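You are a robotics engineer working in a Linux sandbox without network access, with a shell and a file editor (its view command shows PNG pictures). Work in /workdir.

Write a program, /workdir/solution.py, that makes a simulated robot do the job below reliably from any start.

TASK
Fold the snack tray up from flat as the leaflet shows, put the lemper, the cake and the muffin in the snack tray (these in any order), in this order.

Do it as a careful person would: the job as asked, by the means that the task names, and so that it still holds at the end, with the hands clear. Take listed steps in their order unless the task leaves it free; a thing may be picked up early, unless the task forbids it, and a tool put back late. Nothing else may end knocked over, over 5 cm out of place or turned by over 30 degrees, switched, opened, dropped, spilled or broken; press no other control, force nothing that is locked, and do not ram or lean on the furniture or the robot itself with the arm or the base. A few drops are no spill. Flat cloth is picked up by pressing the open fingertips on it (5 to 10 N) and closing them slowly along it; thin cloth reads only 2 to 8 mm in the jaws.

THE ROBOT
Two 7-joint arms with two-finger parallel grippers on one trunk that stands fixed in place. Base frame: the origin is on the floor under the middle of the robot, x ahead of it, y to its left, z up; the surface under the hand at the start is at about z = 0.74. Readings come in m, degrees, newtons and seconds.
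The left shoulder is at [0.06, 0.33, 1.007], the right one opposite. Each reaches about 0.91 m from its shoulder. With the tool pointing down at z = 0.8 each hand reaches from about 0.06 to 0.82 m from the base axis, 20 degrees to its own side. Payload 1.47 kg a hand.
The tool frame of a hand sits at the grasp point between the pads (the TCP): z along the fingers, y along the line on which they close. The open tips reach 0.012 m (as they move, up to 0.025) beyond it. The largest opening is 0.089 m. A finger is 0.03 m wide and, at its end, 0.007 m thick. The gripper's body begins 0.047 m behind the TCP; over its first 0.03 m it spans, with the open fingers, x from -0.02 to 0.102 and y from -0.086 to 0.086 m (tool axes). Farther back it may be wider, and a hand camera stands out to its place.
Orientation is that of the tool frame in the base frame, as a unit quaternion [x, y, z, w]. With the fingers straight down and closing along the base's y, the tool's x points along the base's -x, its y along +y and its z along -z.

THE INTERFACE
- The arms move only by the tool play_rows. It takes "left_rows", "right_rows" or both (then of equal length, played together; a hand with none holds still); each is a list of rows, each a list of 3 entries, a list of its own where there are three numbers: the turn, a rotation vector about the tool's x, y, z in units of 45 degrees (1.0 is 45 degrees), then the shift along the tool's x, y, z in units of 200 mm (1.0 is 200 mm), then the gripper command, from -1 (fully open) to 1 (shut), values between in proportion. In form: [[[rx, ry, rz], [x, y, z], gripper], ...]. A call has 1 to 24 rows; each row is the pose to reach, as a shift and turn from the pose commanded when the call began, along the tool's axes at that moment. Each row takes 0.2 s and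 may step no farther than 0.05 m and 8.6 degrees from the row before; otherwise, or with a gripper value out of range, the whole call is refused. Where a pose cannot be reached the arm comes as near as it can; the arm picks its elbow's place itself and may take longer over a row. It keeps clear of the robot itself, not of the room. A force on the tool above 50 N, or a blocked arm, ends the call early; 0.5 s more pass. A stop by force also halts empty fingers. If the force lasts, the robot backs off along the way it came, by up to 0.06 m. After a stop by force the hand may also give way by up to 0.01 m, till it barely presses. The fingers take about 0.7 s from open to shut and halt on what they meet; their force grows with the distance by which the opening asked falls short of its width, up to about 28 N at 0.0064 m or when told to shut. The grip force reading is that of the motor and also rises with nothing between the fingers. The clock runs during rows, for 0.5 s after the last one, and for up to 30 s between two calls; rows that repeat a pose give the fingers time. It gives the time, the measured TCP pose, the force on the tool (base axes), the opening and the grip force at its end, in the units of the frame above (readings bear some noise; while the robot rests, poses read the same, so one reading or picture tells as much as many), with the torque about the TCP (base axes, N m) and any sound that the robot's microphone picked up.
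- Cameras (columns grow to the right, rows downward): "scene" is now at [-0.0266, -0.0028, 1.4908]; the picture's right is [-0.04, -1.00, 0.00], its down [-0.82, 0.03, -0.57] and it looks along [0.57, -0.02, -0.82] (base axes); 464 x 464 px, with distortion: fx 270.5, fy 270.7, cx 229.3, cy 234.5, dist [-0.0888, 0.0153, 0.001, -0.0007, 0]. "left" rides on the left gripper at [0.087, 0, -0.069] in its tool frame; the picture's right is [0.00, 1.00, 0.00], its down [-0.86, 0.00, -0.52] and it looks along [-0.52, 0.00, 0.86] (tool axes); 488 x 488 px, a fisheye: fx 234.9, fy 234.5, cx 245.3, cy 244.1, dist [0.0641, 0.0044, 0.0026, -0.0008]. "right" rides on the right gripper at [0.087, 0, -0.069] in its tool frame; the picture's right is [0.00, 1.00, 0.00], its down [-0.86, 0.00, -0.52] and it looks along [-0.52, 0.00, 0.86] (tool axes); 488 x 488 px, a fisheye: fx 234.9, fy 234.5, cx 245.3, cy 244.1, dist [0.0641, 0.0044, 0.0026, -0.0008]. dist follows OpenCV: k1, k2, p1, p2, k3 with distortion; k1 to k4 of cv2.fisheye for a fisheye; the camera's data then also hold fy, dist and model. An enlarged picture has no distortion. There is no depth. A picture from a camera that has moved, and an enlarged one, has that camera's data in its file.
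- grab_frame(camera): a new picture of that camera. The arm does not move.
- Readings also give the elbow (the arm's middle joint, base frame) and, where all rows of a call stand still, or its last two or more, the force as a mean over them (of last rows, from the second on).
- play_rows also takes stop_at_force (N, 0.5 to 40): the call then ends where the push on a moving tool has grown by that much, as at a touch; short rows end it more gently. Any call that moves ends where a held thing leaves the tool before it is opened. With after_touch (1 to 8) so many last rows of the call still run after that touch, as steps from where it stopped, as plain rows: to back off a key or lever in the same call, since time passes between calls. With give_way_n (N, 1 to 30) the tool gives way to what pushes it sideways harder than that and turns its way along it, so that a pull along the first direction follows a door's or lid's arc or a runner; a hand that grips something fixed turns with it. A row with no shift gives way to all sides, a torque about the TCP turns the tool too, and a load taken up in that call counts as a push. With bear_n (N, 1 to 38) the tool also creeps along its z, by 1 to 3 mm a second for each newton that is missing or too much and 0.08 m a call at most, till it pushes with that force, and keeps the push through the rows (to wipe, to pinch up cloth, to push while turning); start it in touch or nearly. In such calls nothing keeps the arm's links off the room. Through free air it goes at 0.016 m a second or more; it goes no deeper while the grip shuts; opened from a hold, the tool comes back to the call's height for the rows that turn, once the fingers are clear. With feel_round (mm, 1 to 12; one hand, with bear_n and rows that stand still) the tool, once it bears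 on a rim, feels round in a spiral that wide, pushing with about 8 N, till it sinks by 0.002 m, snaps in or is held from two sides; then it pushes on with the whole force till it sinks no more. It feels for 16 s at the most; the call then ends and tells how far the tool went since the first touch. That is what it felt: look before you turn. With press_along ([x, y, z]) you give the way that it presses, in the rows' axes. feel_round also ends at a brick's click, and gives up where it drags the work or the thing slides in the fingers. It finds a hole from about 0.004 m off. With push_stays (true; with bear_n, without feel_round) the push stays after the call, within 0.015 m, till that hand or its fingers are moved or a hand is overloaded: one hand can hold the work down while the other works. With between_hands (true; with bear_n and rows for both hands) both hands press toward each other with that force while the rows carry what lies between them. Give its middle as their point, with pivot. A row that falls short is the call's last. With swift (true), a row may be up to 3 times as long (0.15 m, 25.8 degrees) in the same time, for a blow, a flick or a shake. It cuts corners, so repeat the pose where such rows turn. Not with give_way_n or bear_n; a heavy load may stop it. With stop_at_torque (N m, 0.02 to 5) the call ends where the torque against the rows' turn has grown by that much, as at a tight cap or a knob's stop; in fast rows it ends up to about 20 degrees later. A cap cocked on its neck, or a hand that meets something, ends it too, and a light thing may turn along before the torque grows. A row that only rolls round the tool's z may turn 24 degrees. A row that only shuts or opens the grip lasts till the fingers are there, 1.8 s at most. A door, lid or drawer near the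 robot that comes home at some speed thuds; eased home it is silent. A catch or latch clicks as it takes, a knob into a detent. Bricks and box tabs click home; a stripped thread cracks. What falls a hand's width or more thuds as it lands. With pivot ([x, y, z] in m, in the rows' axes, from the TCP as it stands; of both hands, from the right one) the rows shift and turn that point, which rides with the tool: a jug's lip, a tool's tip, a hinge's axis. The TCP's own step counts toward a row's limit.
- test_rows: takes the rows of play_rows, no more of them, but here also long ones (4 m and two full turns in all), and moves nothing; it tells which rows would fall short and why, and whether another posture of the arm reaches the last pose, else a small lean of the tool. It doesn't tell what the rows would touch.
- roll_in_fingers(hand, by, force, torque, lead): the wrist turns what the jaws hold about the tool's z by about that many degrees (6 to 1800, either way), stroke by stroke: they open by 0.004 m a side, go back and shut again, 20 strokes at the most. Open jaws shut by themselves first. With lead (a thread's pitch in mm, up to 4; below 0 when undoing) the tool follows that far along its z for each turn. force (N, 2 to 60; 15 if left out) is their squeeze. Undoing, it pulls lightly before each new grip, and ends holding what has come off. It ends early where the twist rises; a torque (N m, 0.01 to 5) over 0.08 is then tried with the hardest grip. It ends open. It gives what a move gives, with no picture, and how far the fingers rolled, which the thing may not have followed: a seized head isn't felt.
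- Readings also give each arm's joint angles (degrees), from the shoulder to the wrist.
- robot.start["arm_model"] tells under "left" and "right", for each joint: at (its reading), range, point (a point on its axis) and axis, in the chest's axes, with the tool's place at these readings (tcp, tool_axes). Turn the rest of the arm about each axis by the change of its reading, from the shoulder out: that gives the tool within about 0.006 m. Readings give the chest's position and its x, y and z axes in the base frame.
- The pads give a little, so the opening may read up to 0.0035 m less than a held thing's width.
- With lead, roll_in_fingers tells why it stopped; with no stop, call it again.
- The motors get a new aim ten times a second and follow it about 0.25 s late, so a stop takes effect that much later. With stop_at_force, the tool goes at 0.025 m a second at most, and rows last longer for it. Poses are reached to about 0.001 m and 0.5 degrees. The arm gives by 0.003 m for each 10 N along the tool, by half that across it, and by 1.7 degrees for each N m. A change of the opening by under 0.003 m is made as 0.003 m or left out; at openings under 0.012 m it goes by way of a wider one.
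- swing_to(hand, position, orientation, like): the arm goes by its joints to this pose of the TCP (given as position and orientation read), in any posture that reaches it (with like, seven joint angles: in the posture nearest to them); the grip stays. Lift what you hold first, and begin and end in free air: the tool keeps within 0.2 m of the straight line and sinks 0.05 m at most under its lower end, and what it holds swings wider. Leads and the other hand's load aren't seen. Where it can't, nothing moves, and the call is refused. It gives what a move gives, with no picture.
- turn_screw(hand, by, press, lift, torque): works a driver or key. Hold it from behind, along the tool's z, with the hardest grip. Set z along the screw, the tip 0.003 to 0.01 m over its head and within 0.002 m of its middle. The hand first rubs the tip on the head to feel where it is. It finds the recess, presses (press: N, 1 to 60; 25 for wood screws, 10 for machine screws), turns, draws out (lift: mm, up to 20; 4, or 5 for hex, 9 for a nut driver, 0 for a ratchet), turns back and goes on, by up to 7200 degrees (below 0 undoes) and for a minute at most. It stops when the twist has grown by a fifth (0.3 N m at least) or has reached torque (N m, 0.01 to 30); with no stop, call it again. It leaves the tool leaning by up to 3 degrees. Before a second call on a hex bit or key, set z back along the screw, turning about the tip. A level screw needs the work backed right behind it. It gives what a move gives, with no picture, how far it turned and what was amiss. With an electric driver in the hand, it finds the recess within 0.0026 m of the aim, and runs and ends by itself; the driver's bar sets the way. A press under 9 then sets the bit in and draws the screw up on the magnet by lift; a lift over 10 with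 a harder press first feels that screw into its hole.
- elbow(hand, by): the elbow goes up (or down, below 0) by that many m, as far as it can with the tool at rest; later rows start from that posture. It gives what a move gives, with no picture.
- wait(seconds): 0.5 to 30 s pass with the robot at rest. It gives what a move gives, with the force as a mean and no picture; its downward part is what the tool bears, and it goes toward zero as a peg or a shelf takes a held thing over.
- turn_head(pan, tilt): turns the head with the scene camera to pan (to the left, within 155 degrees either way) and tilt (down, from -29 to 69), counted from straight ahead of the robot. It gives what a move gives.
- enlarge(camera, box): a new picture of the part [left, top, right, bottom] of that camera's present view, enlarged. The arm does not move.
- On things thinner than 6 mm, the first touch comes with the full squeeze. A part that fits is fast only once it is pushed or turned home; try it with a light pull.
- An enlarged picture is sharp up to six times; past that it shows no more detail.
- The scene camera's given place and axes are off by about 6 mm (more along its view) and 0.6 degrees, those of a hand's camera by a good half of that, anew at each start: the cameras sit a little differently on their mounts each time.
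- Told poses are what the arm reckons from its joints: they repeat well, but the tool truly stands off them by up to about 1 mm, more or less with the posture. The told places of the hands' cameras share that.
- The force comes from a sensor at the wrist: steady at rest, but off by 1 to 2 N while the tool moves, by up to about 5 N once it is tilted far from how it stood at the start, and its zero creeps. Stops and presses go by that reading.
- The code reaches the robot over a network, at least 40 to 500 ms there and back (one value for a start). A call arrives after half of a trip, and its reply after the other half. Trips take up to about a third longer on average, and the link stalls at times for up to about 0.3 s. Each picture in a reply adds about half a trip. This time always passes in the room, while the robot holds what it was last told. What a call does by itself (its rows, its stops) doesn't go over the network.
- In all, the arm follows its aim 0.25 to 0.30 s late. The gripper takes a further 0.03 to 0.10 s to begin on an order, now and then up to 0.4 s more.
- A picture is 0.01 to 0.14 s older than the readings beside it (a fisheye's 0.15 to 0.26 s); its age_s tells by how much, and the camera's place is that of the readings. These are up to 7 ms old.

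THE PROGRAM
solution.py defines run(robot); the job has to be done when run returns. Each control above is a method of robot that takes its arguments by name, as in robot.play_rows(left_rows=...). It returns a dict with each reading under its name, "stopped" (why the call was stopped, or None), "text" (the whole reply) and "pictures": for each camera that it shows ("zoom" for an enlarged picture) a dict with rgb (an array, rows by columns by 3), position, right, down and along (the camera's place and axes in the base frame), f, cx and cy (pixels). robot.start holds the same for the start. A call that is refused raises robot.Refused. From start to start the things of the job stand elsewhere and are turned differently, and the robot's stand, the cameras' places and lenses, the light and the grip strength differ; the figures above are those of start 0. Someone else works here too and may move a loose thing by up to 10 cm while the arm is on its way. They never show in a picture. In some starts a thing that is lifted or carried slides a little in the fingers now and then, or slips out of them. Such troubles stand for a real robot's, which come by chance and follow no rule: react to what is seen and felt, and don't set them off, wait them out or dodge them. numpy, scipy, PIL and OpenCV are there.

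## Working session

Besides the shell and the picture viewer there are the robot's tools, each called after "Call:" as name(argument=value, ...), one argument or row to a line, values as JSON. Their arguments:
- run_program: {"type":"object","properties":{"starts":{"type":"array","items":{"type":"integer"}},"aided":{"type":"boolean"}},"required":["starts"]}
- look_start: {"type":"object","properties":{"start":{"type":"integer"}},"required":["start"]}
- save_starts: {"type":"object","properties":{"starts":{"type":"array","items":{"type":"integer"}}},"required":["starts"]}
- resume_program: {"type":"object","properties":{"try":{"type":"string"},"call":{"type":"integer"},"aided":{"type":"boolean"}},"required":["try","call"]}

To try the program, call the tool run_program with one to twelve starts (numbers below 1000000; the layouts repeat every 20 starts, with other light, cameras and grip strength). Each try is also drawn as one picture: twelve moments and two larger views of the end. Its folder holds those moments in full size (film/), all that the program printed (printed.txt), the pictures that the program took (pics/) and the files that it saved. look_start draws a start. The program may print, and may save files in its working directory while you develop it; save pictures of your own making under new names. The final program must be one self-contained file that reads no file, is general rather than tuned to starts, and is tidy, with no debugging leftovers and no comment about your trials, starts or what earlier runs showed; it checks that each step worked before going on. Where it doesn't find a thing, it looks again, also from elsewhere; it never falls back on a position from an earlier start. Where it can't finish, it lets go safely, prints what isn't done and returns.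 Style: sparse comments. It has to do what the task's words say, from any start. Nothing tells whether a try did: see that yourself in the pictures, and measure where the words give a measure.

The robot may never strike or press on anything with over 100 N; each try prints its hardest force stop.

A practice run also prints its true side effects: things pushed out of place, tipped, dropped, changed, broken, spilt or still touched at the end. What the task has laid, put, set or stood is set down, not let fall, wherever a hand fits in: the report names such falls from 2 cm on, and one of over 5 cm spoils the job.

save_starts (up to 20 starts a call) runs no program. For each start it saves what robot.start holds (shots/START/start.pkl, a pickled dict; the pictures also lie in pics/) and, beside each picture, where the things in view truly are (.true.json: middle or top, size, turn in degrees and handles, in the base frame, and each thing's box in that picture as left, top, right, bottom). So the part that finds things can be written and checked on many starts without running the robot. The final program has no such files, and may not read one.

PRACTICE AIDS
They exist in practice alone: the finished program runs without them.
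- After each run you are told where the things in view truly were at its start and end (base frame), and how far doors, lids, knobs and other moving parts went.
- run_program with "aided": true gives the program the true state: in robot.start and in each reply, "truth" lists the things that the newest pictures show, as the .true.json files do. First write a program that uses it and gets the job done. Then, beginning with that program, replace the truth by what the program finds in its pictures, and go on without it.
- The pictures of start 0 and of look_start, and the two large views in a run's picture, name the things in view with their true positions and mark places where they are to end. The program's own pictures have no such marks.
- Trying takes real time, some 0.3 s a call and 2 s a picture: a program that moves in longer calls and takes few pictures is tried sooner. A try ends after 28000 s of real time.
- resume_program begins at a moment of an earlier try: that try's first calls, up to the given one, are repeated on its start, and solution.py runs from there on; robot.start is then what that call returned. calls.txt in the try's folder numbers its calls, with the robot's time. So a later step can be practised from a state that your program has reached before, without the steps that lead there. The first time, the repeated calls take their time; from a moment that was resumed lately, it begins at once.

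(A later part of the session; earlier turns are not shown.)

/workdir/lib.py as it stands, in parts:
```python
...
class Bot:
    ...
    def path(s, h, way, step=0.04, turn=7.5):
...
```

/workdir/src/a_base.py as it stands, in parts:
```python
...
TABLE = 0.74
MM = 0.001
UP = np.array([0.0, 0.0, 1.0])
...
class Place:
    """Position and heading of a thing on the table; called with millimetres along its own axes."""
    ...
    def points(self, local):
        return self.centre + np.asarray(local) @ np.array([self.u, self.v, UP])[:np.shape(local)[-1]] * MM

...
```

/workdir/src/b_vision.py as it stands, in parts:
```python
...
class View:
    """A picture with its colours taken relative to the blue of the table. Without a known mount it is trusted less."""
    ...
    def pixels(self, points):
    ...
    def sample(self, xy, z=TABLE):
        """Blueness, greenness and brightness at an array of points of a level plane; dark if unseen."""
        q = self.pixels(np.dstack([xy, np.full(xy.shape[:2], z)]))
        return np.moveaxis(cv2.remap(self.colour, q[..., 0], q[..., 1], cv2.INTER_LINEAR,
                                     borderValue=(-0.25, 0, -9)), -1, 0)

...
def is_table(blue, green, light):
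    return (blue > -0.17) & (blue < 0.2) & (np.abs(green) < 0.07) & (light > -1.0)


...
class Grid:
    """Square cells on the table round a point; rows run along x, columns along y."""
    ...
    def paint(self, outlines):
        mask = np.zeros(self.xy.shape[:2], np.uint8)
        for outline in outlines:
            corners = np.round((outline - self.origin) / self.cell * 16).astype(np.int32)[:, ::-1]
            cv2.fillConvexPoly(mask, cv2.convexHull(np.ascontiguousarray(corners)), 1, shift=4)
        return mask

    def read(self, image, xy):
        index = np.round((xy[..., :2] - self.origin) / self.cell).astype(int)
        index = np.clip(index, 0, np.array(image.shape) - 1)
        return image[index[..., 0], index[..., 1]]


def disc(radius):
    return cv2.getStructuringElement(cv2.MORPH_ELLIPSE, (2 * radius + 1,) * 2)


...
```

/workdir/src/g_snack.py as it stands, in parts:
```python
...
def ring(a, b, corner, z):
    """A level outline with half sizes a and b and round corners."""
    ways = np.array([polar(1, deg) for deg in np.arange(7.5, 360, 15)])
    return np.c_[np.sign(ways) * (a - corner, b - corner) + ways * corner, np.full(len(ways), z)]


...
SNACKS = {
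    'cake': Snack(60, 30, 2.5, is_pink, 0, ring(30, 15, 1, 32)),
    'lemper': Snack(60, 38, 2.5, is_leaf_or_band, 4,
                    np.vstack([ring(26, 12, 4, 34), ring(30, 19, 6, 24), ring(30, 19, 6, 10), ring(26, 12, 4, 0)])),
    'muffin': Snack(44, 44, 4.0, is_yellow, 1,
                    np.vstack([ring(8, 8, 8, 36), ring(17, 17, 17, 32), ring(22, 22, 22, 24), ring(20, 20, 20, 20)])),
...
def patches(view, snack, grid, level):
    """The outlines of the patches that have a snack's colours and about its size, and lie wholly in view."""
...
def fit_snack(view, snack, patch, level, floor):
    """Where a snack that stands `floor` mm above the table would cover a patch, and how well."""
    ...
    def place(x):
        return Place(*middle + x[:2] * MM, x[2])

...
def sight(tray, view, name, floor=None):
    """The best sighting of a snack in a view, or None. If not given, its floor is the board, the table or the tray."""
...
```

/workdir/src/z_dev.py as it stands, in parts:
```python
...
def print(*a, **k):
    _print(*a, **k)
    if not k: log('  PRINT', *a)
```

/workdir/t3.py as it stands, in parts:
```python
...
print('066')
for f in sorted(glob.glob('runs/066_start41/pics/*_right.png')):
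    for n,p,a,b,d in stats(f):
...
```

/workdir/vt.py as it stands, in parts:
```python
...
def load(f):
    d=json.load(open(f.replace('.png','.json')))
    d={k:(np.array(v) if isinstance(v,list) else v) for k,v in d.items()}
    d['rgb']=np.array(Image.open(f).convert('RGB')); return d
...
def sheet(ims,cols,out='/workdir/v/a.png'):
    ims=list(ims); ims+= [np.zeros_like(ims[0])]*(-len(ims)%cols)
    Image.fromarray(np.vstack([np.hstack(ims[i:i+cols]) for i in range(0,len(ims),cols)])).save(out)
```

```bash
cd /workdir && cat > t4.py <<'E'
exec(open('vt.py').read()); exec(open('src/g_snack.py').read())
class T: place=Place(9,9,0)
ims=[]
for f in ('33/pics/394','38/pics/400','31/pics/428','43/pics/437','40/pics/407','35/pics/415'):
    view=View(load(f'runs/065_start{f}_right.png')); s=sight(T,view,'muffin'); print(f,s.place.xyw,s.floor,round(s.match,2))
    im=view.pic['rgb'].copy(); q=view.pixels(s.place.points(SNACKS['muffin'].shape+UP*s.floor)); q=q[q[:,0]>-90]
    cv2.polylines(im,[cv2.convexHull(np.round(q*16).astype(np.int32))],True,(255,0,0),1,cv2.LINE_AA,4); ims.append(cv2.resize(im,(400,400),interpolation=cv2.INTER_AREA))
sheet(ims,3)
E
python3 t4.py; grep -h "SIGHT.*muf f" runs/06[1-5]_*/trace.txt | grep -v inhand | awk '{print $4, substr($5,1,4)}' | sort | uniq -c
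```

```text
33/pics/394 [ 0.5884 -0.4072 97.8907] 0 0.63
38/pics/400 [ 0.6111 -0.3895 -7.4911] 0 0.55
31/pics/428 [ 0.6605 -0.3464  7.9393] 0 0.56
43/pics/437 [ 0.5608 -0.3435 82.4984] 0 0.81
40/pics/407 [ 0.5302 -0.4278  7.4681] 0 0.5
35/pics/415 [ 0.5463 -0.3239  7.8861] 0 0.53
     33 f3 m0.8
      3 f9 m0.8
    140 f9 m0.9
```

View /workdir/v/a.png

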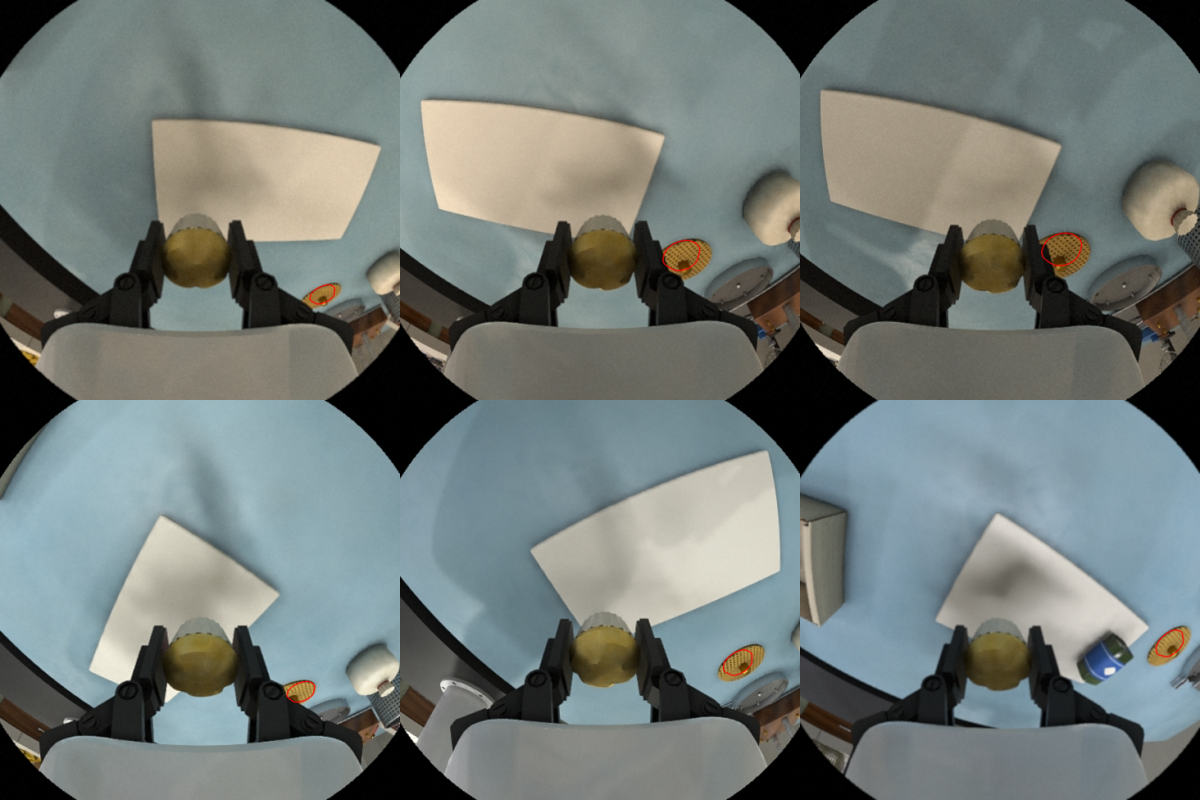

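```bash
cd /workdir && cat > t4.py <<'E'
exec(open('vt.py').read()); exec(open('src/g_snack.py').read())
import os
class T: place=Place(9,9,0)
rows=[]
for r in sorted(glob.glob('runs/06[125]_*')):
    fs=sorted(glob.glob(r+'/pics/*_right.png'),key=lambda f:int(os.path.basename(f).split('_')[0]))[-30::2]
    for f in fs:
        view=View(load(f)); sn=SNACKS['muffin']; level=TABLE+33*MM; g=Grid(view.position,0.33,MM)
        for p in patches(view,sn,g,level):
            s=fit_snack(view,sn,p,level,9)
            if s.match<0.45: continue
            gg=Grid(p.mean(0),0.05,MM); ins=cv2.erode(gg.paint([p]),disc(2))>0
            if ins.sum()<50: continue
            c=view.sample(gg.xy,level)
            around=s.place.points(ring(27,27,15,0)); t=is_table(*view.sample(around[None,:,:2])).mean()
            rows.append((t>0.3,s.match,np.median(c[0][ins]),np.median(c[1][ins]),np.median(c[2][ins]),sn.colours(*c)[ins].mean(),f))
pickle.dump(rows,open('v/rows.pkl','wb'))
for flag in (False,True):
    a=np.array([r[1:6] for r in rows if r[0]==flag]); print(flag,len(a)); print(np.percentile(a,[0,2,10,50,90,98,100],axis=0).round(2))
E
time python3 t4.py
```

```text
False 211
[[ 0.5  -1.1   0.12 -0.95  0.7 ]
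 [ 0.61 -1.02  0.16 -0.8   0.98]
 [ 0.83 -1.    0.17 -0.59  1.  ]
 [ 0.94 -0.97  0.18 -0.01  1.  ]
 [ 0.96 -0.93  0.19  0.12  1.  ]
 [ 0.97 -0.86  0.19  0.16  1.  ]
 [ 0.98 -0.72  0.21  0.22  1.  ]]
True 41
[[ 0.45 -1.14  0.15 -0.59  0.91]
 [ 0.46 -1.13  0.15 -0.49  0.94]
 [ 0.5  -1.13  0.15 -0.42  0.96]
 [ 0.62 -1.1   0.16 -0.33  0.98]
 [ 0.79 -1.07  0.17 -0.23  1.  ]
 [ 0.85 -1.06  0.18 -0.21  1.  ]
 [ 0.86 -1.05  0.18 -0.2   1.  ]]
real	0m34.614s
user	0m30.327s
sys	0m4.122s
```

```bash
cd /workdir && cat > t4.py <<'E'
exec(open('vt.py').read()); exec(open('src/g_snack.py').read())
import os
rows=[]
for r in sorted(glob.glob('runs/06[1256]_*')):
    fs=sorted(glob.glob(r+'/pics/*_right.png'),key=lambda f:int(os.path.basename(f).split('_')[0]))[-40:]
    for f in fs:
        view=View(load(f)); sn=SNACKS['muffin']; level=TABLE+33*MM; g=Grid(view.position,0.33,MM)
        for p in patches(view,sn,g,level):
            s=fit_snack(view,sn,p,level,9)
            if s.match<0.5: continue
            gg=Grid(p.mean(0),0.05,MM); ins=cv2.erode(gg.paint([p]),disc(4))>0
            if ins.sum()<50: continue
            c=view.sample(gg.xy,level); L=np.ascontiguousarray(c[2])
            rough=np.median(np.abs(L-cv2.blur(L,(7,7)))[ins])
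            around=s.place.points(ring(27,27,15,0)); t=is_table(*view.sample(around[None,:,:2])).mean()
            rows.append((t>0.3 and '066' not in f,s.match,np.median(c[0][ins]),rough*100,np.linalg.norm(view.position[:2]-s.place.centre[:2]),view.position[2],f))
pickle.dump(rows,open('v/rows.pkl','wb'))
for flag in (False,True):
    a=np.array([r[1:6] for r in rows if r[0]==flag]); print(flag,len(a)); print(np.percentile(a,[0,2,10,50,90,98,100],axis=0).round(2))
print([(round(r[3],1),round(r[1],2),round(r[2],2),r[6][5:]) for r in sorted(rows,key=lambda r:-r[3]) if not r[0]][:8])
print([(round(r[3],1),round(r[1],2),round(r[2],2),r[6][5:]) for r in sorted(rows,key=lambda r:r[3]) if r[0]][:8])
E
time python3 t4.py
```

```text
False 463
[[ 0.5  -1.12  0.22  0.03  0.84]
 [ 0.6  -1.06  0.65  0.07  0.84]
 [ 0.82 -1.01  0.81  0.09  0.85]
 [ 0.93 -0.98  1.26  0.12  0.91]
 [ 0.96 -0.93  1.84  0.29  1.01]
 [ 0.97 -0.87  2.32  0.36  1.12]
 [ 0.98 -0.75  8.8   0.4   1.15]]
True 94
[[ 0.5  -1.15  0.57  0.14  0.84]
 [ 0.51 -1.14  0.95  0.15  0.84]
 [ 0.53 -1.14  1.67  0.16  0.84]
 [ 0.63 -1.1   5.44  0.23  0.89]
 [ 0.79 -1.08  9.69  0.29  0.91]
 [ 0.84 -1.06 10.58  0.32  1.01]
 [ 0.86 -1.05 12.95  0.37  1.15]]
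[(np.float32(8.8), np.float64(0.53), np.float32(-1.07), '062_start30/pics/429_right.png'), (np.float32(5.9), np.float64(0.63), np.float32(-1.1), '065_start40/pics/379_right.png'), (np.float32(5.1), np.float64(0.53), np.float32(-0.92), '062_start26/pics/408_right.png'), (np.float32(5.0), np.float64(0.85), np.float32(-1.1), '065_start40/pics/349_right.png'), (np.float32(4.9), np.float64(0.76), np.float32(-1.12), '062_start20/pics/341_right.png'), (np.float32(3.9), np.float64(0.6), np.float32(-1.1), '062_start20/pics/371_right.png'), (np.float32(2.6), np.float64(0.94), np.float32(-1.0), '065_start36/pics/422_right.png'), (np.float32(2.5), np.float64(0.52), np.float32(-0.97), '065_start35/pics/031_right.png')]
[(np.float32(0.6), np.float64(0.63), np.float32(-1.11), '062_start25/pics/210_right.png'), (np.float32(0.7), np.float64(0.61), np.float32(-1.1), '062_start29/pics/000_right.png'), (np.float32(1.0), np.float64(0.52), np.float32(-1.09), '065_start41/pics/366_right.png'), (np.float32(1.1), np.float64(0.56), np.float32(-1.11), '062_start20/pics/326_right.png'), (np.float32(1.4), np.float64(0.6), np.float32(-1.14), '062_start27/pics/407_right.png'), (np.float32(1.4), np.float64(0.56), np.float32(-1.11), '065_start33/pics/324_right.png'), (np.float32(1.5), np.float64(0.63), np.float32(-1.11), '062_start29/pics/431_right.png'), (np.float32(1.5), np.float64(0.71), np.float32(-1.1), '062_start29/pics/422_right.png')]
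real	1m16.530s
user	1m6.867s
sys	0m9.331s
```

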